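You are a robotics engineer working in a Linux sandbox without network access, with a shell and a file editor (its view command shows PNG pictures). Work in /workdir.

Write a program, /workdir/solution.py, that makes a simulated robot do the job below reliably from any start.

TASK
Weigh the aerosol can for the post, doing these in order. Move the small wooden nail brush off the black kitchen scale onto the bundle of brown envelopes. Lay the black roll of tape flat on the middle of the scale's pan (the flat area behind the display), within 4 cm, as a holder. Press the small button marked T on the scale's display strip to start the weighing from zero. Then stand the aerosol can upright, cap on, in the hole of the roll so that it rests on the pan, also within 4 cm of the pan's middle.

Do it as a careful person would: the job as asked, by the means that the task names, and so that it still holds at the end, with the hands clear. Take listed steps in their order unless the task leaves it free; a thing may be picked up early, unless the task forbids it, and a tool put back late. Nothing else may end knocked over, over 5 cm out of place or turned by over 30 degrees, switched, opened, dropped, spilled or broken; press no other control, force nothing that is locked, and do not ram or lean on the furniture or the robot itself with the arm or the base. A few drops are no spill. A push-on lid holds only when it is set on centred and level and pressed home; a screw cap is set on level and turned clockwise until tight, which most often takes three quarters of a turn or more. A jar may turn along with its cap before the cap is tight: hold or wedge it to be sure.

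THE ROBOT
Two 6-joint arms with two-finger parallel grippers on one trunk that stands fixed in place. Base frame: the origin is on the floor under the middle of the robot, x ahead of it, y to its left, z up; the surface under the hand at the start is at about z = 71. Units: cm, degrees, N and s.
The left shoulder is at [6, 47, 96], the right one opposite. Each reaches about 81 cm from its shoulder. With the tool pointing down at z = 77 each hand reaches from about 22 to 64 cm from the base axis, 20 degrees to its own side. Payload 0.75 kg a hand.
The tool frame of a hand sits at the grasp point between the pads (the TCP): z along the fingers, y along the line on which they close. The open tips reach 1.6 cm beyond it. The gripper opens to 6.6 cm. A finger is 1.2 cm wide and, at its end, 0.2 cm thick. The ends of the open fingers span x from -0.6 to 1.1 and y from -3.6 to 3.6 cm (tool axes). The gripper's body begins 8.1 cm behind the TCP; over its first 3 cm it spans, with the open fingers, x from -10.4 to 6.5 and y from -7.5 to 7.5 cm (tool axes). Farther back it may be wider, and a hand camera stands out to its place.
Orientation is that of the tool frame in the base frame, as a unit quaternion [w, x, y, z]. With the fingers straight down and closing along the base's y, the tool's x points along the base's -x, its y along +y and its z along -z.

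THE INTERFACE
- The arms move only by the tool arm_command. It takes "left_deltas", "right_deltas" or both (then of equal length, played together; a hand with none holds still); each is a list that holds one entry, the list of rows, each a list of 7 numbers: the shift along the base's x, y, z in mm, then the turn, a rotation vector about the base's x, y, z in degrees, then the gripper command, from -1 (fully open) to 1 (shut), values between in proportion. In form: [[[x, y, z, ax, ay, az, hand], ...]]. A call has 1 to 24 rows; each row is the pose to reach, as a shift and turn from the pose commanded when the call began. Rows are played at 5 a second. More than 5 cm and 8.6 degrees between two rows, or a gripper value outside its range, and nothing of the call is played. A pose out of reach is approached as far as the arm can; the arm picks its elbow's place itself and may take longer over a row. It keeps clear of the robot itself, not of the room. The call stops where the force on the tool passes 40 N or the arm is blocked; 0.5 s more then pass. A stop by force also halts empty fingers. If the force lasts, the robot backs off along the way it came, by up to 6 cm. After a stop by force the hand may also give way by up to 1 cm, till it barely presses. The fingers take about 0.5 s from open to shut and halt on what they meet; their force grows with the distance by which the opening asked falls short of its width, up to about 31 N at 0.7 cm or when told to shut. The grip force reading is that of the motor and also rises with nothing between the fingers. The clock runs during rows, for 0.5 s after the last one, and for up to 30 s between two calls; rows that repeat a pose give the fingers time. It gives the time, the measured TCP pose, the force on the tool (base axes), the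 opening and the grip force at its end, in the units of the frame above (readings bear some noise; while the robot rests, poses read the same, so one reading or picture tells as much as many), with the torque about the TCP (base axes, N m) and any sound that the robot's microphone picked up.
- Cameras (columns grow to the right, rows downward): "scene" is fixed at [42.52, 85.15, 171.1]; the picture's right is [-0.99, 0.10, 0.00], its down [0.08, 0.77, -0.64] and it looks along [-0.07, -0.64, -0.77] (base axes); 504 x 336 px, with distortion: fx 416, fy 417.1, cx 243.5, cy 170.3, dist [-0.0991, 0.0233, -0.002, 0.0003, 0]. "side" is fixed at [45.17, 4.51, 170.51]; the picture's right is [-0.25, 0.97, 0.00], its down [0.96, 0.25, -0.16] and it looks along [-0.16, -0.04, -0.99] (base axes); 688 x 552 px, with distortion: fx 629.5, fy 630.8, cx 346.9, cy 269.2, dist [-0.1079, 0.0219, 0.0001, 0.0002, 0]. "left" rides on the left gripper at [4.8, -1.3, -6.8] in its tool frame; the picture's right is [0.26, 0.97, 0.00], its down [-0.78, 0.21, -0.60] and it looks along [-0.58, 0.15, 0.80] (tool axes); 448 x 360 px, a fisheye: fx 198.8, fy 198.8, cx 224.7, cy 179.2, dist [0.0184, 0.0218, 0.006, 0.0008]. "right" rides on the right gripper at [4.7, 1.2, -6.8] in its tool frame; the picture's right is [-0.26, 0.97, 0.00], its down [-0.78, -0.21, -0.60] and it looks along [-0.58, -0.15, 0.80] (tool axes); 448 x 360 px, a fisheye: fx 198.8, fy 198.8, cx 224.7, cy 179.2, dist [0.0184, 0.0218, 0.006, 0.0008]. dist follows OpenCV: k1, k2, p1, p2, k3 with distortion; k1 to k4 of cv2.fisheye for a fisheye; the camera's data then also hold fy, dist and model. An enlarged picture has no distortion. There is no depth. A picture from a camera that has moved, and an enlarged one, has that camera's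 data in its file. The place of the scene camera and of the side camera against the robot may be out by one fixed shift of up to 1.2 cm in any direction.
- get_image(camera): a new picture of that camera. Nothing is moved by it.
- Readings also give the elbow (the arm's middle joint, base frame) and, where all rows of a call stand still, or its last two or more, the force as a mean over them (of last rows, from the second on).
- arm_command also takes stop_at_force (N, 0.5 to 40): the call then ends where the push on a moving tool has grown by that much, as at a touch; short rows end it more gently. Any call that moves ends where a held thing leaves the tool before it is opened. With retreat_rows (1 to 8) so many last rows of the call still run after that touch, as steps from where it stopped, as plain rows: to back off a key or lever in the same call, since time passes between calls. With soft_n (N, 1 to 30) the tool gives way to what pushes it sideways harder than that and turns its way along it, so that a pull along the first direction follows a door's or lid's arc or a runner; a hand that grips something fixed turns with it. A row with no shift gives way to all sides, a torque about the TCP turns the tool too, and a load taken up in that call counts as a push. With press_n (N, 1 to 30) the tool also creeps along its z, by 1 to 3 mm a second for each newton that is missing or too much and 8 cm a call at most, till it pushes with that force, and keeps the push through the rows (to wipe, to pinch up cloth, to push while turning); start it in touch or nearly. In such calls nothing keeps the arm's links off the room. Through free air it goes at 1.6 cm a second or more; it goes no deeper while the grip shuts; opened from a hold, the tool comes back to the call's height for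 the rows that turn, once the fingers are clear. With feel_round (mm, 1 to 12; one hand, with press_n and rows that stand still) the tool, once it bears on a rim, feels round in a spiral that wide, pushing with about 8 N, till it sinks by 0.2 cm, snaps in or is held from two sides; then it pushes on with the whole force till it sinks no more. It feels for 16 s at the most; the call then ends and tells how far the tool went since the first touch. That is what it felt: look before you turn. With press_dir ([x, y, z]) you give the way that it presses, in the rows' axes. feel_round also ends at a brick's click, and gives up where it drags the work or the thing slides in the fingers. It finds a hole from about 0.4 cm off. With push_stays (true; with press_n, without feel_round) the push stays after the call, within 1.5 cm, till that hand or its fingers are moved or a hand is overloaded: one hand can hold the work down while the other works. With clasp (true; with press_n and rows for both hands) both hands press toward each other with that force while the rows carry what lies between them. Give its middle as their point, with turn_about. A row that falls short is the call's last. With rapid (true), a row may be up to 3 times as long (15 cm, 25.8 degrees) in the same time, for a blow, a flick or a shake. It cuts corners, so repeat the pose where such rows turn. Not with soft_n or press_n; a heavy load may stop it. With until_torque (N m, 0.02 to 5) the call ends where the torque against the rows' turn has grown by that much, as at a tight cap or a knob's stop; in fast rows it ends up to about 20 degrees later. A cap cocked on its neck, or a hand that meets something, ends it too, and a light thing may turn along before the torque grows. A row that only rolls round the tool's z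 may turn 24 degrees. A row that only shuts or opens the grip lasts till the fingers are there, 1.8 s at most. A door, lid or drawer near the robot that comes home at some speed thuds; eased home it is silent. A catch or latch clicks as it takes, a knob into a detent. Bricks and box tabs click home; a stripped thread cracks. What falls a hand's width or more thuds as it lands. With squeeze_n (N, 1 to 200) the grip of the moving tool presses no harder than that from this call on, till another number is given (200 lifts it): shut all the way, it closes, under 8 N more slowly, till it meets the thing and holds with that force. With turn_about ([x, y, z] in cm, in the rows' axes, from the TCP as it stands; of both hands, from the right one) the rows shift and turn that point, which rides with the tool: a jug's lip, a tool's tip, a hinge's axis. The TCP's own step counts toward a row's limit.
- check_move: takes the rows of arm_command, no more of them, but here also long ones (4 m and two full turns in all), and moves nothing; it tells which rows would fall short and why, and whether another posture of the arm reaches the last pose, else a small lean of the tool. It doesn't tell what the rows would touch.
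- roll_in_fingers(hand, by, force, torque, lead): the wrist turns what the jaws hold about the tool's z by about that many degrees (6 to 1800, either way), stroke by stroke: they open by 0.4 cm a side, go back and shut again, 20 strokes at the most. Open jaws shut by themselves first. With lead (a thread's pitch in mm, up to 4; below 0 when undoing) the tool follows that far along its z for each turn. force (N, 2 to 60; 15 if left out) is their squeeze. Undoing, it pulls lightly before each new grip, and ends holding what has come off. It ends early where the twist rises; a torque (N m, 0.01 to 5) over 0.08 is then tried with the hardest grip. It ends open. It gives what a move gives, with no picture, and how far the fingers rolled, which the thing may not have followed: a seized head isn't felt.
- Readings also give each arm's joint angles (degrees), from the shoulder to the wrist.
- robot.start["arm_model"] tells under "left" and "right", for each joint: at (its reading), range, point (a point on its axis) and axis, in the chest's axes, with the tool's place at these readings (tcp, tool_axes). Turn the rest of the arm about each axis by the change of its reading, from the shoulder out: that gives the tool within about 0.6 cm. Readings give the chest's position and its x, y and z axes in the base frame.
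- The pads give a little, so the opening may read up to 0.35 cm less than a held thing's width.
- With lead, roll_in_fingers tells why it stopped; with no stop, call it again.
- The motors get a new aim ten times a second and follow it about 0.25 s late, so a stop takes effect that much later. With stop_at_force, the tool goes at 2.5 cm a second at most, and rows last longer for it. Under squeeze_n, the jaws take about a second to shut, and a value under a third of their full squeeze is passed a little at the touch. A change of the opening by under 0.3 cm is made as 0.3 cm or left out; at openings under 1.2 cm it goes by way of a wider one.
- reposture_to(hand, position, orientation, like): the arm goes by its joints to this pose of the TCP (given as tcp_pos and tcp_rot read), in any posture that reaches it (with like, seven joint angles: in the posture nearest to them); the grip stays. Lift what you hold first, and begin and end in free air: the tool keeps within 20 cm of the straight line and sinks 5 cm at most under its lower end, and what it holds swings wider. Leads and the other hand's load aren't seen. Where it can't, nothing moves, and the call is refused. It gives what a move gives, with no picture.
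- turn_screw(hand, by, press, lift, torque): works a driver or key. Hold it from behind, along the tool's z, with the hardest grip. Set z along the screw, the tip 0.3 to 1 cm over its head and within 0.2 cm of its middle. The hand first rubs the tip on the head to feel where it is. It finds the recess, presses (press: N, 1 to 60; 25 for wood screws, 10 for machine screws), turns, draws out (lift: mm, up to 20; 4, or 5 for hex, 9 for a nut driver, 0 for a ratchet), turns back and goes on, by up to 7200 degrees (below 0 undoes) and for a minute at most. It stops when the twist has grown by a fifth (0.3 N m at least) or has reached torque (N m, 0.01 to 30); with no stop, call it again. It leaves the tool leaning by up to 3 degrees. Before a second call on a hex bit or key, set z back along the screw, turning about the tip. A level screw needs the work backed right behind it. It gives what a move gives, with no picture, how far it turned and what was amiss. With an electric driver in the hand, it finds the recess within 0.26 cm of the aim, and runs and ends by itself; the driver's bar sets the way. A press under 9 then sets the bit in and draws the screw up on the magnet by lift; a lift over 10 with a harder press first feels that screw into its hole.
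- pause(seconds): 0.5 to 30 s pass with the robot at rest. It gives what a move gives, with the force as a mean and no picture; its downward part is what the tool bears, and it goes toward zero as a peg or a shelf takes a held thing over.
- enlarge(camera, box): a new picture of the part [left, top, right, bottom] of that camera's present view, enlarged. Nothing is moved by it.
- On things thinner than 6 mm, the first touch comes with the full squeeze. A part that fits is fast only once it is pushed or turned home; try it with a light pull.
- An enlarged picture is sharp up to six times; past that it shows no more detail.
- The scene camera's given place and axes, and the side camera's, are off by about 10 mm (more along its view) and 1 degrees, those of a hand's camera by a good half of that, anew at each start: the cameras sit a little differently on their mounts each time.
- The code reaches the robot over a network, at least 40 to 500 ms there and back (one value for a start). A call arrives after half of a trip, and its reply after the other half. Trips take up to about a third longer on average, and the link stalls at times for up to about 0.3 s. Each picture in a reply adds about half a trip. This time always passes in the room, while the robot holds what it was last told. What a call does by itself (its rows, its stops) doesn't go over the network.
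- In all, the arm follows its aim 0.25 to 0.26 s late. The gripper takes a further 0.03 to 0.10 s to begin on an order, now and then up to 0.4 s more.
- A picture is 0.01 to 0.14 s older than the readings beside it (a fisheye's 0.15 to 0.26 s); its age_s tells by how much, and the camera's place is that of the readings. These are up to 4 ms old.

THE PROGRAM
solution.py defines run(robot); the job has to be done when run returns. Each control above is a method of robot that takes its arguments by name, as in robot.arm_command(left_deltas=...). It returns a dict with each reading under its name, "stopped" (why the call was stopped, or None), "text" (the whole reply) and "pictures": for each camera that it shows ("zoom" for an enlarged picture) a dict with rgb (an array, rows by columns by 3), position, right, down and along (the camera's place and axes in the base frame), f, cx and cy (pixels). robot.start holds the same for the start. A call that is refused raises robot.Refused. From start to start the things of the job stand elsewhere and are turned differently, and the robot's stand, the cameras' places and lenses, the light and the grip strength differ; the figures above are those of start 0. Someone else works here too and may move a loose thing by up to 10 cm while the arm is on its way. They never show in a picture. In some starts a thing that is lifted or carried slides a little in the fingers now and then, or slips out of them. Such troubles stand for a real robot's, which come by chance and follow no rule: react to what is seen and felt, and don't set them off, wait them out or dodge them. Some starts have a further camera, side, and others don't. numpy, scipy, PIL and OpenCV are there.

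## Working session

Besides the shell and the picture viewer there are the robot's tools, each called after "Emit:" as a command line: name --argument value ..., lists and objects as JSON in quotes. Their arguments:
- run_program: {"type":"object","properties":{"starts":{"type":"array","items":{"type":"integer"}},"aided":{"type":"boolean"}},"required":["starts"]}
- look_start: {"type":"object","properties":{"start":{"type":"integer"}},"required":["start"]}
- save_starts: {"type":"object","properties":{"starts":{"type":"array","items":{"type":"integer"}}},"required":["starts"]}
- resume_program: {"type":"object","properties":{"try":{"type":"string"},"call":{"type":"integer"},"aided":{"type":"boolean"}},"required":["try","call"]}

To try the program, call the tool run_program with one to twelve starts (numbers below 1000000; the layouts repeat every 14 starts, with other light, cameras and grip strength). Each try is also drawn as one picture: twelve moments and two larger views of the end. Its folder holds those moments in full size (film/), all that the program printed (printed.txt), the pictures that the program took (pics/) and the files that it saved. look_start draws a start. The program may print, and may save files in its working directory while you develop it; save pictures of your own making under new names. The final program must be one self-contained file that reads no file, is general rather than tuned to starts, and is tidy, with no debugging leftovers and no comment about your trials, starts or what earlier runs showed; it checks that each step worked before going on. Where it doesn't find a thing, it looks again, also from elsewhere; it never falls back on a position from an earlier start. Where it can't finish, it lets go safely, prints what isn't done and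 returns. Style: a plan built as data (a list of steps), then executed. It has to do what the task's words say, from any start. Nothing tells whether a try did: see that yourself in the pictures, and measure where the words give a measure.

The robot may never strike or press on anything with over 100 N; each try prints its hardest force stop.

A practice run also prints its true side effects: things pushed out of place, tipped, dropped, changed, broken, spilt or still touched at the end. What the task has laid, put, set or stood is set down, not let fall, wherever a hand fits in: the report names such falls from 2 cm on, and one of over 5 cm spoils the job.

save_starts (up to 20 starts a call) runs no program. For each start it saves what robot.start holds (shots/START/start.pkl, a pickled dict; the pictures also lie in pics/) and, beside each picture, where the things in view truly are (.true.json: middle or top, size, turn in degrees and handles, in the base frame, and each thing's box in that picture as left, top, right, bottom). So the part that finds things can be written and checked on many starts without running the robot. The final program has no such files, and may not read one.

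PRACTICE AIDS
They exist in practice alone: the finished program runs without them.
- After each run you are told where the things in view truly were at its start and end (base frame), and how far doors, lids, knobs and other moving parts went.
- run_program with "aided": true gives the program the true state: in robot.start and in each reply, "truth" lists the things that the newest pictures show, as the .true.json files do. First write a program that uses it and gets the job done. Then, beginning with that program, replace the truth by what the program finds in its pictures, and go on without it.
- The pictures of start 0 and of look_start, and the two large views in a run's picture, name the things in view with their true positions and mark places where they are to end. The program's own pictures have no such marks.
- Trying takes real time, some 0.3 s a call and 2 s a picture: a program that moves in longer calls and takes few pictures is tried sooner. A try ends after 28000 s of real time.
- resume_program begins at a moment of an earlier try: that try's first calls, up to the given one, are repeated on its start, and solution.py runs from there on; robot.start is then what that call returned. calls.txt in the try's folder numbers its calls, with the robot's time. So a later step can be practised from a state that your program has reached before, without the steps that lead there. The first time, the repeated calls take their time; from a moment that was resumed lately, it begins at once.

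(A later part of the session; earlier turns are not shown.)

```bash
cd /workdir && cat mk.sh && wc -l src/* && cat src/g_job.py
```

```text
#!/bin/bash
# ./mk.sh dev -> with logging wrapper ; ./mk.sh -> final
cd /workdir
cat src/*.py | sed -e :a -e '/^\n*$/{$d;N;ba' -e '}' > solution.py
if [ "$1" = dev ]; then printf '\n\n' >> solution.py; cat dev/wrap.py $2 >> solution.py; fi
python3 -m py_compile solution.py && wc -l solution.py
   92 src/a_geometry.py
  142 src/b_shapes.py
  197 src/c_vision.py
  128 src/d_arm.py
  267 src/e_world.py
  198 src/f_hand.py
  478 src/g_job.py
 1502 total
# ---------------------------------------------------------------- the robot's skills

TIP = 1.6               # the fingers' ends beyond the grasp point
FINGER_BOX = [90, 70, 350, 250]
HIGH = TABLE + CAN_TOP + 5
SEARCH_SPOTS = [(x, y, TABLE) for y in (-22, 0, 22, -42, 42) for x in (36, 58)]

# onto, spot, tolerance: where a thing goes; stops: how far short of it the hand halts to look;
# widths: the openings that show it held; lifts: the heights at which it halts on its way down.
Cargo = namedtuple("Cargo", "onto spot tolerance stops widths lifts")
CARGO = {
    "brush": Cargo("bundle", (0, 0, BUNDLE_TOP), 3.5, (7.5, 4.0, 0), (2.6, 4.3), (3.4, 1.2)),
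    "tape": Cargo("scale", PAN, 2.0, (7.5, 4.0, 0), (1.3, 3.4), (3.4, 1.2)),
    "can": Cargo("tape", (0, 0, 0), 1.6, (9.5, 5.5, 2.8, 0), (5.0, 6.1), (7.8, 5.9, 3.2, 1.2)),
}
LEEWAY = (0.4, 0.2, 0.4)        # how nearly the hand has to hit a pose, along its own axes


def grasps(name):
    """Tool poses in a thing's frame that grip it, and how much each is disliked."""
    if name == "brush":
        options = [(pose((0, 0, 2.6), attitude(heading, pitch) @ turn((tilt, 0, 0))), ((pitch - 90) / 30) ** 2)
                   for heading in (0, 180) for pitch in range(40, 141, 10) for tilt in (-12, 0, 12)]
    elif name == "tape":
        options = [(backed(pose(4.78 * level(angle) + 3.8 * UP, attitude(angle + side, pitch)), -0.6),
                    ((pitch - 90) / 22) ** 2)
                   for angle in range(0, 360, 15) for side in (-90, 90) for pitch in range(48, 91, 6)]
    else:
        options = [(pose((0, 0, 11.5), attitude(heading, pitch)), ((pitch - 16) / 10) ** 2)
                   for heading in range(0, 360, 6) for pitch in range(4, 29, 6)]
    return tuple(np.array(column) for column in zip(*options))


def upright(frame):
    """The frame turned the shortest way till its z points up."""
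    return moved(frame, twist=unit(np.cross(frame[:3, 2], UP)) * between(frame[:3, 2], UP))


def placings(spot, held):
    """Tool poses that stand a thing, held like this, on a spot, turned every way."""
    return np.array([flat_pose(*spot, yaw) for yaw in range(0, 360, 10)]) @ inverse(held)


def display_shows_zero(view, scale):
    """Whether the display holds just two signs, of which the first is a tall ring: 0 g."""
    xs, ys = np.meshgrid(np.arange(-2.7, 2.7, 0.03), np.arange(-1.0, 1.0, 0.03))
    patch = sample(view.rgb[:, :, 1], view.project(to_base(scale, np.stack([xs, ys, 0 * xs], -1) + DISPLAY)))
    patch = cv2.GaussianBlur(patch, (0, 0), 1.0)
    ink = (patch < np.percentile(patch, (3, 70)).mean()).astype(np.uint8)
    signs, holes = ([box for box in cv2.connectedComponentsWithStats(mask)[2][1:] if 40 < box[4] < mask.size / 2]
                    for mask in (ink, 1 - ink))
    return len(signs) == 2 and len(holes) == 2 and min(holes, key=lambda box: box[0])[3] * 0.03 > 0.6


class Job:
    """Each skill looks before it acts, and again afterwards."""

    def __init__(self, robot):
        self.robot, self.world = robot, World(robot.start)
        self.hands = {name: Hand(robot, self.world, name) for name in HANDS}
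        self.lenses = {camera: View(picture) for camera, picture in robot.start["pictures"].items()}
        self.fixed = [camera for camera in FIXED_CAMERAS if camera in self.lenses]
        self.calibrated = self.tared = self.inspected = False

    # ---- seeing

    def take(self, camera, box=None):
        """A new picture, whole or of a part."""
        if box is None:
            view = View(self.robot.get_image(camera=camera)["pictures"][camera])
        else:
            view = View(self.robot.enlarge(camera=camera, box=box)["pictures"]["zoom"])
        view.pose = self.world.eye(camera, view)
        if camera in HANDS:
            mask_fingers(view, self.world.tool(camera), self.world.openings[camera])
        return view

    def box_round(self, camera, middle, radius):
        """The part of a camera's picture that shows a ball."""
        view = self.lenses[camera]
        view.pose = self.world.eye(camera, view)
        half = np.clip(radius * view.picture["f"] / np.linalg.norm(middle - view.pose[:3, 3]), 28, 160)
        pixel = np.clip(view.project(middle), half, np.array(view.rgb.shape[1::-1]) - half)
        return [int(value) for value in (*(pixel - half), *(pixel + half))]

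    def look(self, *cameras, at=None):
        """Bring the known things up to date; tell of each whether it is seen, missed or hidden."""
        verdicts = dict.fromkeys(SHAPES)
        for camera in cameras:
            close = at is not None and camera in self.fixed
            view = self.take(camera, self.box_round(camera, at, 17) if close else None)
            for name in filter(self.world.frames.__contains__, SHAPES):
                seen = self.world.observe(name, camera, view)
                if seen is not None and not verdicts[name]:
                    verdicts[name] = seen
        return verdicts

    def survey(self):
        """Make sure that all things are where they are believed to be."""
        for name, seen in self.look(*self.fixed).items():
            if name not in self.world.frames or (seen is False and name not in self.world.holders):
                self.find(name)

    def view_from(self, hand, points, distances=(17, 22, 28), lowest=TABLE):
        """Bring a hand's camera to where it sees these points; tell whether there is such a place."""
        eye, middle = self.world.mounts[hand.name][:3, 3], np.mean(points, 0)
        options = [(distance, heading, pitch) for distance in distances
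                   for heading in range(-180, 180, 15) for pitch in range(35, 96, 10)]
        tools = np.array([pose(middle, attitude(heading, pitch)) @ pose(-eye - distance * unit((-0.15, 0, 1)))
                          for distance, heading, pitch in options])
        postures, costs = hand.rate(tools, hand.balls(), margin=5.0)
        costs += [(distance - distances[0]) / 6 + excess(60 - pitch, 25) for distance, _, pitch in options]
        costs += np.abs(postures - hand.joints).max(1) / 100 + 3 * (postures[:, 4] * hand.joints[4] < 0)
        costs += 100 * (tools[:, 2, 3] < lowest)
        best = np.argsort(costs)[:60]
        hidden = [1 - self.world.in_sight(points, to_base(tools[i], eye), (hand.name,)).mean() for i in best]
        choice = best[np.argmin(costs[best] + 12 * np.array(hidden))]
        if costs[choice] < 100:
            hand.travel(postures[choice])
        return costs[choice] < 100

    def spot_from_above(self, name, spot):
        """Look for a thing round a spot with the nearer free hand."""
        free = [hand for hand in self.hands.values() if not hand.load]
        hand = min(free, key=lambda one: apart(self.world.shoulders[one.name], spot))
        if len(free) == 2:
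            self.hands[other_hand(hand.name)].park()
        hand.open_to(WIDE)
        points = (spot[0], spot[1], TABLE + 5) + circle(7, 8)[0]
        return self.view_from(hand, points, (28, 34, 40), HIGH) and self.world.observe(name, hand.name, self.take(hand.name))

    def find(self, name):
        """Look for a thing where it was, then everywhere, with every camera."""
        def fixed_cameras_show_it():
            return any(self.world.observe(name, camera, self.take(camera)) for camera in self.fixed)

        if name in self.world.frames and fixed_cameras_show_it():
            return
        for hand in self.hands.values():
            if not hand.load:
                hand.park()
        if name in self.world.frames:
            if fixed_cameras_show_it() or self.spot_from_above(name, self.world.pose(name)[:3, 3]):
                return
            self.world.forget(name)
        if not fixed_cameras_show_it() and not any(self.spot_from_above(name, spot) for spot in SEARCH_SPOTS):
            raise Trouble(f"the {name} is nowhere to be seen")

    # ---- getting ready

    def calibrate(self, hand):
        """Find where the hand's camera sits against its fingers."""
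        views, openings = [], []
        for opening in (0, WIDE / 2, WIDE):
            hand.open_to(opening)
            views.append(self.take(hand.name, FINGER_BOX))
            views[-1].pose = self.world.mounts[hand.name]
            openings.append(hand.opening)
        self.world.mounts[hand.name] = moved(self.world.mounts[hand.name], mount_shift(views, openings))

    def prepare(self):
        if not self.calibrated:
            for hand in self.hands.values():
                inward = unit((self.world.shoulders[hand.name] - hand.tool[:3, 3]) * (1, 1, 0))
                hand.glide(moved(hand.tool, 4 * inward + UP * max(0, 104 - hand.tool[2, 3])), 3.0)
                hand.park()
                self.calibrate(hand)
            self.calibrated = True
        views = {camera: self.take(camera) for camera in self.fixed}
        for name in SHAPES:
            for camera, view in views.items():
                self.world.observe(name, camera, view)
            if name not in self.world.frames:
                self.find(name)
        self.look(*HANDS)

    def ready(self):
        return self.calibrated and all(name in self.world.frames for name in SHAPES)

    # ---- reaching

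    def close_in(self, name, options, dislike, stops, opening):
        """Bring a hand to the best of some tool poses in a thing's frame, by stops at which it looks."""
        for misses in range(6):
            self.survey()
            tools, choices = self.world.pose(name) @ options, []
            for hand in self.hands.values():
                postures, costs = hand.rate(backed(tools, stops[0]))
                final, final_costs = hand.rate(tools, ignore=(name,), margin=2.0)
                costs = costs / 3 + final_costs + 100 * (costs > 100) + 100 * (postures[:, 4] * final[:, 4] < 0)
                costs += dislike(hand, costs < 100, final[:, 4]) + np.abs(postures - hand.joints).max(1) / 150
                choices.append((costs.min(), hand, postures[costs.argmin()], options[costs.argmin()]))
            cost, hand, posture, option = min(choices, key=lambda choice: choice[0])
            if cost > 100:
                raise OutOfReach(f"no hand reaches the {name}")
            self.hands[other_hand(hand.name)].park()
            hand.open_to(opening)
            hand.travel(posture)
            if self.follow_in(hand, name, option, stops):
                return hand, option
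            if misses % 2:
                self.world.reset(hand.name, ARM_DOUBT)
        raise Trouble(f"the {name} isn't where it is looked for")

    def follow_in(self, hand, name, option, stops):
        """Approach a thing stop by stop; back off and tell False if it has moved or can't be seen."""
        for index, back in enumerate(stops):
            planned = self.world.pose(name) @ option
            if index:
                hand.settle(backed(planned, back), LEEWAY)
            else:
                self.look(*self.fixed)
            seen = self.look(hand.name)[name]
            shift, twist = change(planned, self.world.pose(name) @ option)
            if seen is False or np.linalg.norm(shift) > 2.5 or np.linalg.norm(twist) > 12 or not (seen or index):
                if index:
                    hand.glide(backed(hand.tool, stops[0] - back))
                if not seen:
                    self.find(name)
                return False
            hand.settle(backed(self.world.pose(name) @ option, back), np.multiply(LEEWAY, 1.5 if index else 5))
        return True

    # ---- carrying

    def goal(self, name):
        return to_base(self.world.pose(CARGO[name].onto), CARGO[name].spot)

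    def rise(self, name):
        """The way straight up from where a thing is to the height at which it is carried."""
        return UP * max(0, self.goal(name)[2] + CARGO[name].lifts[0] - self.world.pose(name)[2, 3])

    def pick(self, name, spot):
        """Take a thing with a grip that also suits the spot to which it is to go."""
        options, awkward = grasps(name)

        def dislike(hand, feasible, bends):
            """How awkward each grip is in itself, when lifted, and at its best on the spot."""
            slant = np.degrees(np.arcsin(np.abs((self.world.pose(name) @ options)[:, 2, 1])))
            feasible = feasible & (slant < 20)
            costs, grips, bends = awkward + excess(slant, 5) + 100, options[feasible], bends[feasible]
            if len(grips):
                lifted = hand.rate(moved(self.world.pose(name), self.rise(name)) @ grips, ignore=(name,), bends=bends)
                tools = np.concatenate([placings(spot, inverse(grip)) for grip in grips])
                onward = hand.rate(tools, ignore=(name, CARGO[name].onto), margin=2.0,
                                   bends=np.repeat(bends, len(tools) // len(grips)))
                costs[feasible] += lifted[1] / 2 + onward[1].reshape(len(grips), -1).min(1) - 100
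            return costs

        hand, _ = self.close_in(name, options, dislike, CARGO[name].stops, WIDE)
        self.world.put(name, self.world.pose(name), six(0.4, 4), hand.name)
        hand.open_to(0)
        self.check_grip(hand)
        hand.glide(moved(hand.tool, self.rise(name)), 1.0)
        self.check_grip(hand)
        return hand

    def holds(self, hand):
        low, high = CARGO[hand.load].widths
        return low < hand.opening < high

    def check_grip(self, hand):
        if not self.holds(hand):
            raise Trouble(f"the {hand.load} isn't held")

    def aim(self, hand, place):
        """The tool pose that has the held thing upright with its foot at a place; and that foot in the tool."""
        thing = self.world.pose(hand.load)
        held = inverse(hand.tool) @ thing
        return pose(place, upright(thing)[:3, :3]) @ inverse(held), held[:3, 3]

    def carry(self, hand, spot):
        """Bring the held thing over a spot."""
        name = hand.load
        tools, ignore = placings(spot, inverse(hand.tool) @ self.world.pose(name)), (CARGO[name].onto,)
        postures, costs = hand.rate(pose(CARGO[name].lifts[0] * UP) @ tools, PALM_BALLS, ignore, 2.0, hand.joints[4])
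        final, final_costs = hand.rate(tools, PALM_BALLS, ignore, 2.0, hand.joints[4])
        costs += final_costs + np.abs(postures - hand.joints).max(1) / 60 + 100 * (postures[:, 4] * final[:, 4] < 0)
        if costs.min() > 100:
            raise Trouble(f"the {hand.name} hand doesn't reach the place for the {name}")
        self.hands[other_hand(hand.name)].park()
        hand.travel(postures[costs.argmin()])
        self.check_grip(hand)

    def set_down(self, hand, spot_now):
        """Lower the held thing, stop by stop, onto a spot that is kept in view, and let go."""
        name, watcher, spot = hand.load, self.hands[other_hand(hand.name)], spot_now()
        cameras, tolerance = [hand.name], CARGO[name].tolerance / 5
        self.carry(hand, spot)
        if name == "can":
            cameras += self.fixed
            if self.view_from(watcher, spot + circle(5, 8)[0] + UP * 7):
                cameras.append(watcher.name)
        for index, lift in enumerate(CARGO[name].lifts):
            for attempt in range(4):
                if index or attempt:
                    target, foot = self.aim(hand, spot_now() + lift * UP)
                    hand.glide(target, 1.0)
                    if self.world.pose(name)[2, 3] > spot_now()[2] + lift + 1.2:
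                        raise Trouble(f"something is in the way of the {name}")
                    hand.settle(target, (0.4, tolerance, tolerance), foot)
                self.look(*(camera for camera in cameras if camera in HANDS or not index + attempt), at=spot + UP * 12)
                self.check_grip(hand)
                if apart(spot_now(), spot) > 2.5:
                    raise Trouble(f"the place for the {name} has moved")
                if apart(self.world.pose(name)[:3, 3], spot_now()) < (1.5 * tolerance if index else 1.0):
                    break
        hand.glide(self.aim(hand, spot_now() - 0.3 * UP)[0], 0.5)
        self.release(hand)
        if not self.look(*cameras, at=spot + UP * 12)[name]:
            self.find(name)

    def release(self, hand):
        name = hand.load
        self.world.lay(name, self.world.pose(name), 1.0)
        hand.open_to(WIDE)
        hand.glide(backed(hand.tool, CARGO[name].stops[0]), 1.5)

    def bare_spot(self, name, near):
        """The place on the table that is nearest to a point and has room for a thing."""
        spots = np.array([(x, y, TABLE) for x in range(28, int(self.world.far_edge()) - 12, 2)
                          for y in range(-40, 41, 2)])
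        room = np.min([beside(spots, frame, body) for frame, body in self.world.bodies((name,))], 0)
        costs = np.linalg.norm((spots - near)[:, :2], axis=1) + 10 * excess(SHAPES[name].body[0] + 6 - room, 1)
        return spots[costs.argmin()]

    def put_aside(self, hand):
        near = 0.9 * self.world.pose(hand.load)[:3, 3] + 0.1 * self.world.shoulders[hand.name]
        spot = self.bare_spot(hand.load, near)
        self.set_down(hand, lambda: spot)

    def shift(self, name, near):
        """Move a thing to a bare part of the table."""
        spot = self.bare_spot(name, near)
        self.set_down(self.pick(name, spot), lambda: spot)

    def fetch(self, name):
        """Get a thing into a hand that reaches its goal, if need be by way of the other hand."""
        if name in self.world.holders:
            return self.hands[self.world.holders[name]]
        try:
            return self.pick(name, self.goal(name))
        except OutOfReach:
            self.shift(name, 0.4 * self.goal(name))
            return self.pick(name, self.goal(name))

    def free_hands(self, keep=None):
        for hand in self.hands.values():
            if hand.load not in (None, keep):
                self.put_aside(hand)

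    def move(self, name):
        self.free_hands(keep=name)
        self.inspected = False
        self.tared &= name != "tape"
        hand = self.fetch(name)
        self.survey()
        self.look(hand.name)
        if to_local(self.world.pose(name), hand.tool[:3, 3])[2] > CAP_FOOT - 1.2:
            self.put_aside(hand)
            raise Trouble(f"the {name} slid too far down in the fingers")
        self.set_down(hand, lambda: self.goal(name))

    def rests(self, name):
        """Whether a thing was last seen standing free on its spot."""
        if name in self.world.holders or not {name, CARGO[name].onto} <= set(self.world.frames):
            return False
        frame, goal = self.world.pose(name), self.goal(name)
        return (apart(frame[:3, 3], goal) < CARGO[name].tolerance and abs(frame[2, 3] - goal[2]) < 1.0
                and between(frame[:3, 2], UP) < 8)

    def shelve_can(self):
        self.free_hands()
        self.tared = self.inspected = False
        self.shift("can", self.world.pose("can")[:3, 3] * (0.85, 1, 1))

    def can_waits(self):
        """Whether the can is upright, and off the scale unless that is ready for it."""
        if "can" in self.world.holders or not self.ready():
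            return self.ready()
        can = self.world.pose("can")
        off = beside(can[:3, 3], self.world.pose("scale"), SHAPES["scale"].body) > 0
        return not toppled(can) and (off or self.tared and self.rests("tape"))

    # ---- the scale

    def tare(self):
        self.free_hands()
        self.inspected = False
        options = [(heading, pitch) for heading in range(0, 360, 10) for pitch in range(60, 91, 6)]
        tools = np.array([backed(pose(BUTTON, attitude(*option)), TIP) for option in options])
        awkward = np.array([excess(90 - pitch, 15) for _, pitch in options])
        hand, option = self.close_in("scale", tools, lambda *_: awkward, (7.5, 3.0, 1.2), 0)
        for _ in range(4):      # each push that is held up adds to the force
            hand.glide(pose(-0.6 * UP) @ self.world.pose("scale") @ option, 0.5)
            if "click" in hand.heard:
                break
        hand.glide(backed(self.world.pose("scale") @ option, 8.0))
        hand.open_to(WIDE)
        self.view_from(hand, to_base(self.world.pose("scale"), border(3.2, 1.4, 0, 2)[0] + DISPLAY + 0.3 * UP))
        self.look(hand.name)
        view = self.take(hand.name, self.box_round(hand.name, to_base(self.world.pose("scale"), DISPLAY), 6))
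        self.tared = display_shows_zero(view, self.world.pose("scale"))

    def is_tared(self):
        return self.tared

    # ---- ending

    def withdraw(self):
        self.free_hands()
        for hand in self.hands.values():
            hand.park()

    def inspect(self):
        self.withdraw()
        self.survey()
        self.inspected = True

    def is_inspected(self):
        return self.inspected

    def recover(self):
        """After a trouble: open a hand that has lost its load, and get both hands into free air."""
        self.world.read(self.robot.pause(seconds=2))
        for hand in self.hands.values():
            name = hand.load
            if name and self.holds(hand):
                self.look(*self.fixed, hand.name)
                hand.glide(moved(hand.tool, self.rise(name)), 1.0)
            elif name:
                self.release(hand)
                self.find(name)
            elif self.world.clearance(hand.name, hand.joints, hand.balls())[0] < 1.5:
                hand.glide(backed(hand.tool, 7.5), 1.5)


# ---------------------------------------------------------------- the plan

Step = namedtuple("Step", "words act check about")
PLAN = [
    Step("find the things", Job.prepare, Job.ready, ()),
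    Step("have the can upright, and off the scale till its turn", Job.shelve_can, Job.can_waits, ()),
    Step("move the nail brush onto the envelopes", Job.move, Job.rests, ("brush",)),
    Step("lay the roll of tape on the middle of the pan", Job.move, Job.rests, ("tape",)),
    Step("press T to weigh from zero", Job.tare, Job.is_tared, ()),
    Step("stand the can in the roll", Job.move, Job.rests, ("can",)),
    Step("take the hands away and look it all over", Job.inspect, Job.is_inspected, ()),
]
TRIES = 6


def open_steps(job):
    return [step for step in PLAN if not step.check(job, *step.about)]


def attempt(job, act, *about):
    """Do one thing; after a trouble, get back into a safe state."""
    for action, arguments in ((act, about), (Job.recover, ()), (Job.recover, ())):
        try:
            return action(job, *arguments)
        except (Trouble, job.robot.Refused) as trouble:
            print("Trouble:", trouble)


def run(robot):
    """Work on the first step whose check fails, till none is left or one has used up its tries."""
    job, tries = Job(robot), dict.fromkeys(PLAN, TRIES)
    while open_steps(job) and tries[open_steps(job)[0]]:
        step = open_steps(job)[0]
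        tries[step] -= 1
        attempt(job, step.act, *step.about)
    if open_steps(job):
        attempt(job, Job.withdraw)
    for step in open_steps(job):
        print("Not done:", step.words)
```

```bash
cd /workdir && cat src/f_hand.py src/d_arm.py
```

```text
# ---------------------------------------------------------------- moving one hand

PLAY = np.array([0.1, 0.45, 0.3, 0.05, 0.08, 0.05])     # how far a joint's aim leads it against friction
PLAY_PER_CM = np.array([0, 0.017, 0, 0, 0, 0])          # and how much more for each cm that the wrist is held out
SAG_PER_CM = np.array([0, 0.02, 0.04, 0, 0, 0])         # how far the joints give way for each such cm
MARGIN = 3.0                                            # the gap to keep from things on the way
FLIP = 30.0                                             # how awkward it is to bend a laden wrist the other way
SLIDE = np.array([0.1, 0.1, 0.2, 1.0, 1.0, 1.0])        # how far a held thing may shift in one move


class Trouble(Exception):
    """A step did not go as planned."""


class OutOfReach(Trouble):
    """No hand can take a thing and bring it to its place."""


def dense(postures, step):
    """Postures along straight lines in joint space."""
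    legs = [np.linspace(a, b, 2 + int(np.abs(b - a).max() / step))[1:] for a, b in zip(postures, postures[1:])]
    return np.vstack([postures[0], *legs])


def change(start, end):
    """The shift and the turn from one pose to another."""
    return end[:3, 3] - start[:3, 3], turn_of(end[:3, :3] @ start[:3, :3].T)


def backed(tools, distance):
    """Tool poses drawn back along the fingers."""
    return tools @ pose((0, 0, -distance))


class Hand:
    """One arm.  Poses are where the tool truly is, as far as the world knows."""

    def __init__(self, robot, world, name):
        self.robot, self.world, self.name = robot, world, name
        self.slack, self.grip, self.heard = np.zeros(6), -1.0, ""

    @property
    def joints(self):
        return self.world.joints[self.name]

    @property
    def tool(self):
        return self.world.tool(self.name)

    @property
    def opening(self):
        return self.world.openings[self.name]

    @property
    def load(self):
        return next((thing for thing, holder in self.world.holders.items() if holder == self.name), None)

    def command(self, rows):
        rows = [[*map(float, row), self.grip] for row in rows]
        reply = self.robot.arm_command(**{self.name + "_deltas": [rows]})
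        self.world.read(reply)
        self.heard = reply.get("heard") or ""
        if reply["stopped"]:
            self.slack = np.zeros(6)
            raise Trouble(f"the {self.name} hand was {reply['stopped']}")

    def open_to(self, opening):
        if self.grip != 1 - 2 * opening / WIDE:
            self.grip = 1 - 2 * opening / WIDE
            self.command(np.zeros((2, 6)))

    def follow(self, postures, pace):
        """Go through postures at pace (cm a row), easing in and out."""
        path, arm = dense([self.joints, *postures], 0.5), Arm(self.world.shoulders[self.name])
        aims = []
        for posture, step, wrist in zip(path, np.diff(path, axis=0, prepend=path[:1]), arm.links(path)[2]):
            reach = apart(wrist, arm.shoulder)
            play = PLAY + PLAY_PER_CM * reach
            self.slack = np.clip(self.slack + 20 * step, -play, play)
            aims.append(posture + self.slack - SAG_PER_CM * (reach - 50))
        aims = dense(aims, 0.5)
        tools = arm.links(aims)[0]
        swing = Rotation.from_matrix(tools[1:, :3, :3] @ tools[:-1, :3, :3].transpose(0, 2, 1)).magnitude()
        effort = np.cumsum(np.r_[0, np.max([np.linalg.norm(np.diff(tools[:, :3, 3], axis=0), axis=1) / pace,
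                                            np.degrees(swing) / 6.5, np.abs(np.diff(aims, axis=0)).max(1) / 9], 0)])
        marks = np.cumsum([0, 0.4] + [1] * int(effort[-1]) + [0.5, 0.25, 0.1, 0])
        tools = arm.links(np.column_stack([np.interp(marks / marks[-1] * effort[-1], effort, column)
                                           for column in aims.T]))[0]
        for first in range(0, len(tools) - 1, 24):
            self.command([np.concatenate(change(tools[first], tool)) * six(10, 1) for tool in tools[first + 1:][:24]])
            if self.load:
                self.world.loosen(self.load, SLIDE)

    def glide(self, target, pace=2.0):
        """Go straight to a pose."""
        start = self.tool
        shift, twist = change(start, target)
        shares = np.linspace(0, 1, 2 + int(np.linalg.norm(shift) / 2 + np.linalg.norm(twist) / 5))[1:]
        line = [moved(start, share * shift, share * twist) for share in shares]
        postures = self.world.arm(self.name).solve(line, np.sign(self.joints[4]))
        if np.abs(np.diff(np.vstack([self.joints, postures]), axis=0)).max() > 60:
            raise Trouble(f"the {self.name} wrist can't follow a straight line there")
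        self.follow(postures, pace)

    def settle(self, target, leeway, point=(0, 0, 0)):
        """Go straight to a pose, and on till a point of the tool is within leeway (along the tool's axes)."""
        for share in (1.0, 0.85, 0.6, 0.6):
            if (np.abs(to_local(target, to_base(self.tool, point)) - point) < leeway).all():
                return
            self.glide(moved(self.tool, *(share * part for part in change(self.tool, target))))

    def balls(self):
        parts = [PALM_BALLS, finger_balls(self.opening)]
        if self.load:
            held = inverse(self.tool) @ self.world.pose(self.load)
            parts.append(np.column_stack([to_base(held, BALLS[self.load][:, :3]), BALLS[self.load][:, 3]]))
        return np.vstack(parts)

    def rate(self, tools, balls=PALM_BALLS, ignore=(), margin=MARGIN, bends=0):
        """The better posture for each of these tool poses, and how awkward or cramped it is.

        bends: the signs of the wrist pitch that the postures had better keep.
        The other arm counts only if it holds something, as it can be parked otherwise.
        """
        arm = self.world.arm(self.name)
        postures = np.array([arm.solve(tools, bend) for bend in (1, -1)])
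        costs = np.array([arm.strain(joints) + FLIP * (joints[:, 4] * bends < 0) for joints in postures])
        postures, costs = postures[costs.argmin(0), np.arange(costs.shape[1])], costs.min(0)
        fair = costs < 100
        if fair.any():
            idle = set(HANDS) - set(self.world.holders.values())
            gaps = self.world.clearance(self.name, postures[fair], balls, (self.load, *idle, *ignore))
            costs[fair] += excess(margin - gaps, margin / 2.5) + 100 * (gaps < 0)
        return postures, costs

    def home(self, bend):
        """A posture high up at the side, out of the way."""
        side = 1 if self.name == "left" else -1
        posture = self.world.arm(self.name).solve(pose((27, 41 * side, 104), attitude(-16 * side, 75)), 1)[0]
        return posture if bend > 0 else np.r_[posture[:4], -25, posture[5]]

    def parked(self):
        return np.abs(self.joints - self.home(self.joints[4])).max() < 10

    def park(self):
        if not self.parked():
            self.travel(self.home(self.joints[4]))

    def detours(self, goal):
        """Ways to a posture: straight, or lifted by more and more and drawn toward the shoulder."""
        arm, ends, bend = self.world.arm(self.name), np.array([self.joints, goal]), np.sign(goal[4])
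        tools = arm.links(ends)[0]
        yield ends
        for rise in (1, 3, 5, 8, 12, 17, 23, 30):
            heights = np.maximum(tools[:, 2, 3], tools[:, 2, 3].min() + rise)
            first, last = arm.solve([moved(tool, UP * (z - tool[2, 3])) for tool, z in zip(tools, heights)], bend)
            yield np.array([ends[0], first, last, goal])
            middle = arm.tool((first + last) / 2)
            inward = unit((arm.shoulder - middle[:3, 3]) * (1, 1, 0))
            for pull in (-8, 0, 8, 15):
                via = moved(middle, pull * inward + UP * (heights.mean() - middle[2, 3]))
                yield np.array([ends[0], first, arm.solve(via, bend)[0], last, goal])

    def travel(self, goal):
        """Go to a posture by the shortest way that keeps clear of everything."""
        if self.joints[4] * goal[4] < 0:
            self.park()
            self.flip_wrist(self.home(goal[4]))
        arm, balls, ranking = self.world.arm(self.name), self.balls(), []
        for way in self.detours(goal):
            path = dense(way, 2.5)
            tools, _, wrists = arm.links(path)
            steps = np.r_[0, np.linalg.norm(np.diff(tools[:, :3, 3], axis=0), axis=1)]
            gaps = self.world.clearance(self.name, path, balls, (self.load,))
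            wanted = np.minimum(gaps[0] + 0.4 * np.cumsum(steps), gaps[-1] + 0.4 * (steps.sum() - np.cumsum(steps)))
            wanted = np.minimum(wanted, 0.7 * MARGIN if self.load else MARGIN)
            barred = (way < JOINT_RANGE[0]).any() or (way > JOINT_RANGE[1]).any() or (np.abs(way[1:-1, 4]) < 9).any()
            cost = steps.sum() + 0.1 * np.abs(np.diff(way, axis=0)).max(1).sum() + 1000 * barred
            cost += excess(wanted - gaps, 0.15).max() + excess(np.linalg.norm(wrists - arm.shoulder, axis=1) - 54, 0.6).max()
            ranking.append((cost, (gaps - np.minimum(wanted, 0.5)).min(), way))
        _, room, way = min(ranking, key=lambda entry: entry[0])
        if room < -0.5:
            raise Trouble(f"the {self.name} hand has no clear way")
        self.follow(way[1:], 2.5 if self.load else 3.5)

    def flip_wrist(self, posture):
        """Go by the joints to a posture whose wrist is bent the other way."""
        tool = Arm(self.world.shoulders[self.name]).tool(posture)
        reply = self.robot.reposture_to(
            hand=self.name, position=tool[:3, 3].tolist(),
            orientation=np.roll(Rotation.from_matrix(tool[:3, :3]).as_quat(), 1).tolist(),
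            like=np.insert(posture * JOINT_SIGNS[self.name], 2, 0).tolist())
        self.world.read(reply)
        self.slack = np.zeros(6)
        if reply["stopped"] or self.joints[4] * posture[4] < 0:
            raise Trouble(f"the {self.name} arm didn't change its posture")


# ---------------------------------------------------------------- the shape of an arm
# Joints: waist, shoulder, elbow, forearm roll, wrist pitch, wrist roll.

UPPER_ARM, CRANK, FOREARM, HAND_LENGTH = 30.58, 11.24, 30.0, 19.97
JOINT_RANGE = np.array([[-175, -104, 2, -175, -105, -175], [175, 70, 178, 175, 126, 175]])
JOINT_SIGNS = {"left": np.array([-1, 1, 1, -1, 1, -1]), "right": np.ones(6)}
STRETCH = 59.7          # the farthest that the wrist goes from the shoulder
WIDE = 6.6              # the gripper's full opening
PALM_BALLS = np.array([     # x, y, z and radius in the tool's frame
    (0, -5.2, -10.6, 3.0), (0, 5.2, -10.6, 3.0), (0, 0, -12, 4.4), (0, 0, -18, 4.2),
    (4.8, 0, -8.6, 2.6), (-8.4, 0, -10.6, 3.2), (-5.2, 0, -12.6, 3.0)])


def spin(axis, angles):
    return Rotation.from_euler(axis, np.reshape(angles, (-1, 1)), degrees=True).as_matrix()


def attitude(heading, pitch):
    """Tool axes that point along a bearing and this far below the level, and close level."""
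    return turn(UP * heading) @ turn((0, 90 + pitch, 0))


def finger_balls(opening):
    return np.array([(0, side * (opening / 2 + out), z, radius) for side in (-1, 1)
                     for out, z, radius in ((0.4, 0.8, 0.9), (0.9, -1.4, 1.6), (2.0, -5.0, 2.5))])


class Arm(namedtuple("Arm", "shoulder offsets tip", defaults=(0, np.eye(4)))):
    """Kinematics for many postures at once.  offsets and tip: what the joint readings miss."""

    def links(self, joints):
        """The tool's poses, the elbows and the wrists."""
        q = (np.reshape(joints, (-1, 6)) + self.offsets).T
        waist = spin("z", q[0])
        forearm = waist @ spin("y", q[1] + q[2])
        elbow = self.shoulder + UPPER_ARM * (waist @ spin("y", q[1] + CRANK))[:, :, 2]
        wrist = elbow + FOREARM * forearm[:, :, 2]
        tools = np.tile(np.eye(4), (len(wrist), 1, 1))
        tools[:, :3, :3] = forearm @ Rotation.from_euler("ZYZ", q[3:].T, degrees=True).as_matrix()
        tools[:, :3, 3] = wrist + HAND_LENGTH * tools[:, :3, 2]
        return tools @ self.tip, elbow, wrist

    def tool(self, joints):
        return self.links(joints)[0][0]

    def solve(self, tools, bend):
        """Postures for tool poses, or as near as the arm reaches.  bend: the wrist pitch's sign."""
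        tools = np.reshape(tools, (-1, 4, 4)) @ inverse(self.tip)
        x, y, z = (tools[:, :3, 3] - HAND_LENGTH * tools[:, :3, 2] - self.shoulder).T
        span = np.clip(np.sqrt(x * x + y * y + z * z), 5, STRETCH)
        waist, slant = np.degrees([np.arctan2(y, x), np.arctan2(np.hypot(x, y), z)])
        upper, fore = (np.degrees(np.arccos((a * a + span * span - b * b) / (2 * a * span)))
                       for a, b in ((UPPER_ARM, FOREARM), (FOREARM, UPPER_ARM)))
        rest = (spin("z", waist) @ spin("y", slant + fore)).transpose(0, 2, 1) @ tools[:, :3, :3]
        wrist = np.degrees([np.arctan2(bend * rest[:, 1, 2], bend * rest[:, 0, 2]),
                            bend * np.arccos(np.clip(rest[:, 2, 2], -1, 1)),
                            np.arctan2(bend * rest[:, 2, 1], -bend * rest[:, 2, 0])])
        return np.column_stack([waist, slant - upper - CRANK, upper + fore + CRANK, *wrist]) - self.offsets

    def strain(self, joints):
        """How awkward postures are: stretched, near a joint's stop or with a straight wrist."""
        span = np.linalg.norm(self.links(joints)[2] - self.shoulder, axis=1)
        room = np.minimum(joints - JOINT_RANGE[0], JOINT_RANGE[1] - joints).min(1)
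        pitch = np.abs(joints[:, 4])
        return (excess(span - 51, 4) + excess(span - 53.5, 1.5) + excess(25 - pitch, 8) + excess(15 - room, 8)
                + (joints[:, 3] / 90) ** 2 + (joints[:, 5] / 150) ** 2
                + 100 * ((span > STRETCH - 1.7) | (room < 2) | (pitch < 9)))

    def hull(self, joints, balls):
        """Centres (postures x balls x 3) and radii of balls on the tool and along the arm."""
        tools, elbow, wrist = self.links(joints)
        on_tool = balls[:, :3] @ tools[:, :3, :3].transpose(0, 2, 1) + tools[:, None, :3, 3]
        on_arm = [start[:, None] + (end - start)[:, None] * np.linspace(0.1, 0.9, 5)[:, None]
                  for start, end in ((wrist, elbow), (elbow, self.shoulder))]
        return np.concatenate([on_tool, *on_arm], 1), np.r_[balls[:, 3], np.full(10, 4.2)]


def excess(amount, scale):
    return (np.maximum(amount, 0) / scale) ** 2


# ---------------------------------------------------------------- a hand's own fingers in its camera

def finger_outline(opening):
    """The edges of both fingers near their tips, in the tool's frame."""
    back = np.linspace(0.1, 3.5, 12)[:, None]
    parts = []
    for side in (-1, 1):
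        lines = [((0.52, 0.11, 1.6), (0.2, 0.433, -1), (1, 0, 0))]
        if opening > WIDE - 0.6:
            lines += [((-0.5, -0.19, 1.6), (-0.353, 0.095, -1), (-1, 0, 0)),
                      ((-0.4, -0.19, 1.6), (0.24, 0, 0), (0, 0, 1))]
        for start, along, out in lines:
            points = np.add(start, (0, 0.547 * opening, 0)) + back * along
            parts.append(edge(points * (1, side, 1), unit(along) * (1, side, 1), out, SHADE))
    return join(*parts)


def mount_shift(views, openings):
    """How far a hand's camera sits from its given place.  The views' poses are in the tool's frame."""
    best = np.zeros(3)
    for step, count, blur in ((0.1, 15, 1.5), (0.025, 6, 0.5)):
        axis = step * np.arange(-count, count + 1)
        shifts = best + np.stack(np.meshgrid(axis, axis, axis), -1).reshape(-1, 3)
        score = -0.5 * (shifts ** 2).sum(1)
        for view, opening in zip(views, openings):
            outline = finger_outline(opening)
            normals = trace(view, outline, np.eye(4))[1]
            plane = cv2.GaussianBlur(view.planes[SHADE], (0, 0), blur)
            pixels = view.project(outline.points - shifts[:, None])
            score += conviction(sample(plane, pixels - normals) - sample(plane, pixels + normals), SHADE).sum(1)
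        best = shifts[score.argmax()]
    return best


def mask_fingers(view, tool, opening):
    """Strike the hand's own fingers from what its picture shows."""
    sections = [(1.65, -0.5, 0.55, -0.2, 0.15), (-2.3, -1.85, 1.3, 0.15, 1.8), (-2.6, -1.9, 1.35, 0.2, 2.7),
                (-3.6, -2.2, 1.5, 0.3, 3.6), (-5, -2.6, 1.8, 0.4, 3.9), (-9, -2.6, 2.2, 0.4, 4.5)]
    for side in (-1, 1):
        rings = [[(x, side * (0.547 * opening + y), z) for x in (far, near) for y in (inner, outer)]
                 for z, far, near, inner, outer in sections]
        for front, back in zip(rings, rings[1:]):
            corners = np.clip(view.project(to_base(tool, front + back)), -2000, 2000)
            cv2.fillConvexPoly(view.free, cv2.convexHull(corners.round().astype(np.int32)), 0)
    view.free = cv2.erode(view.free, np.ones((5, 5), np.uint8))
```

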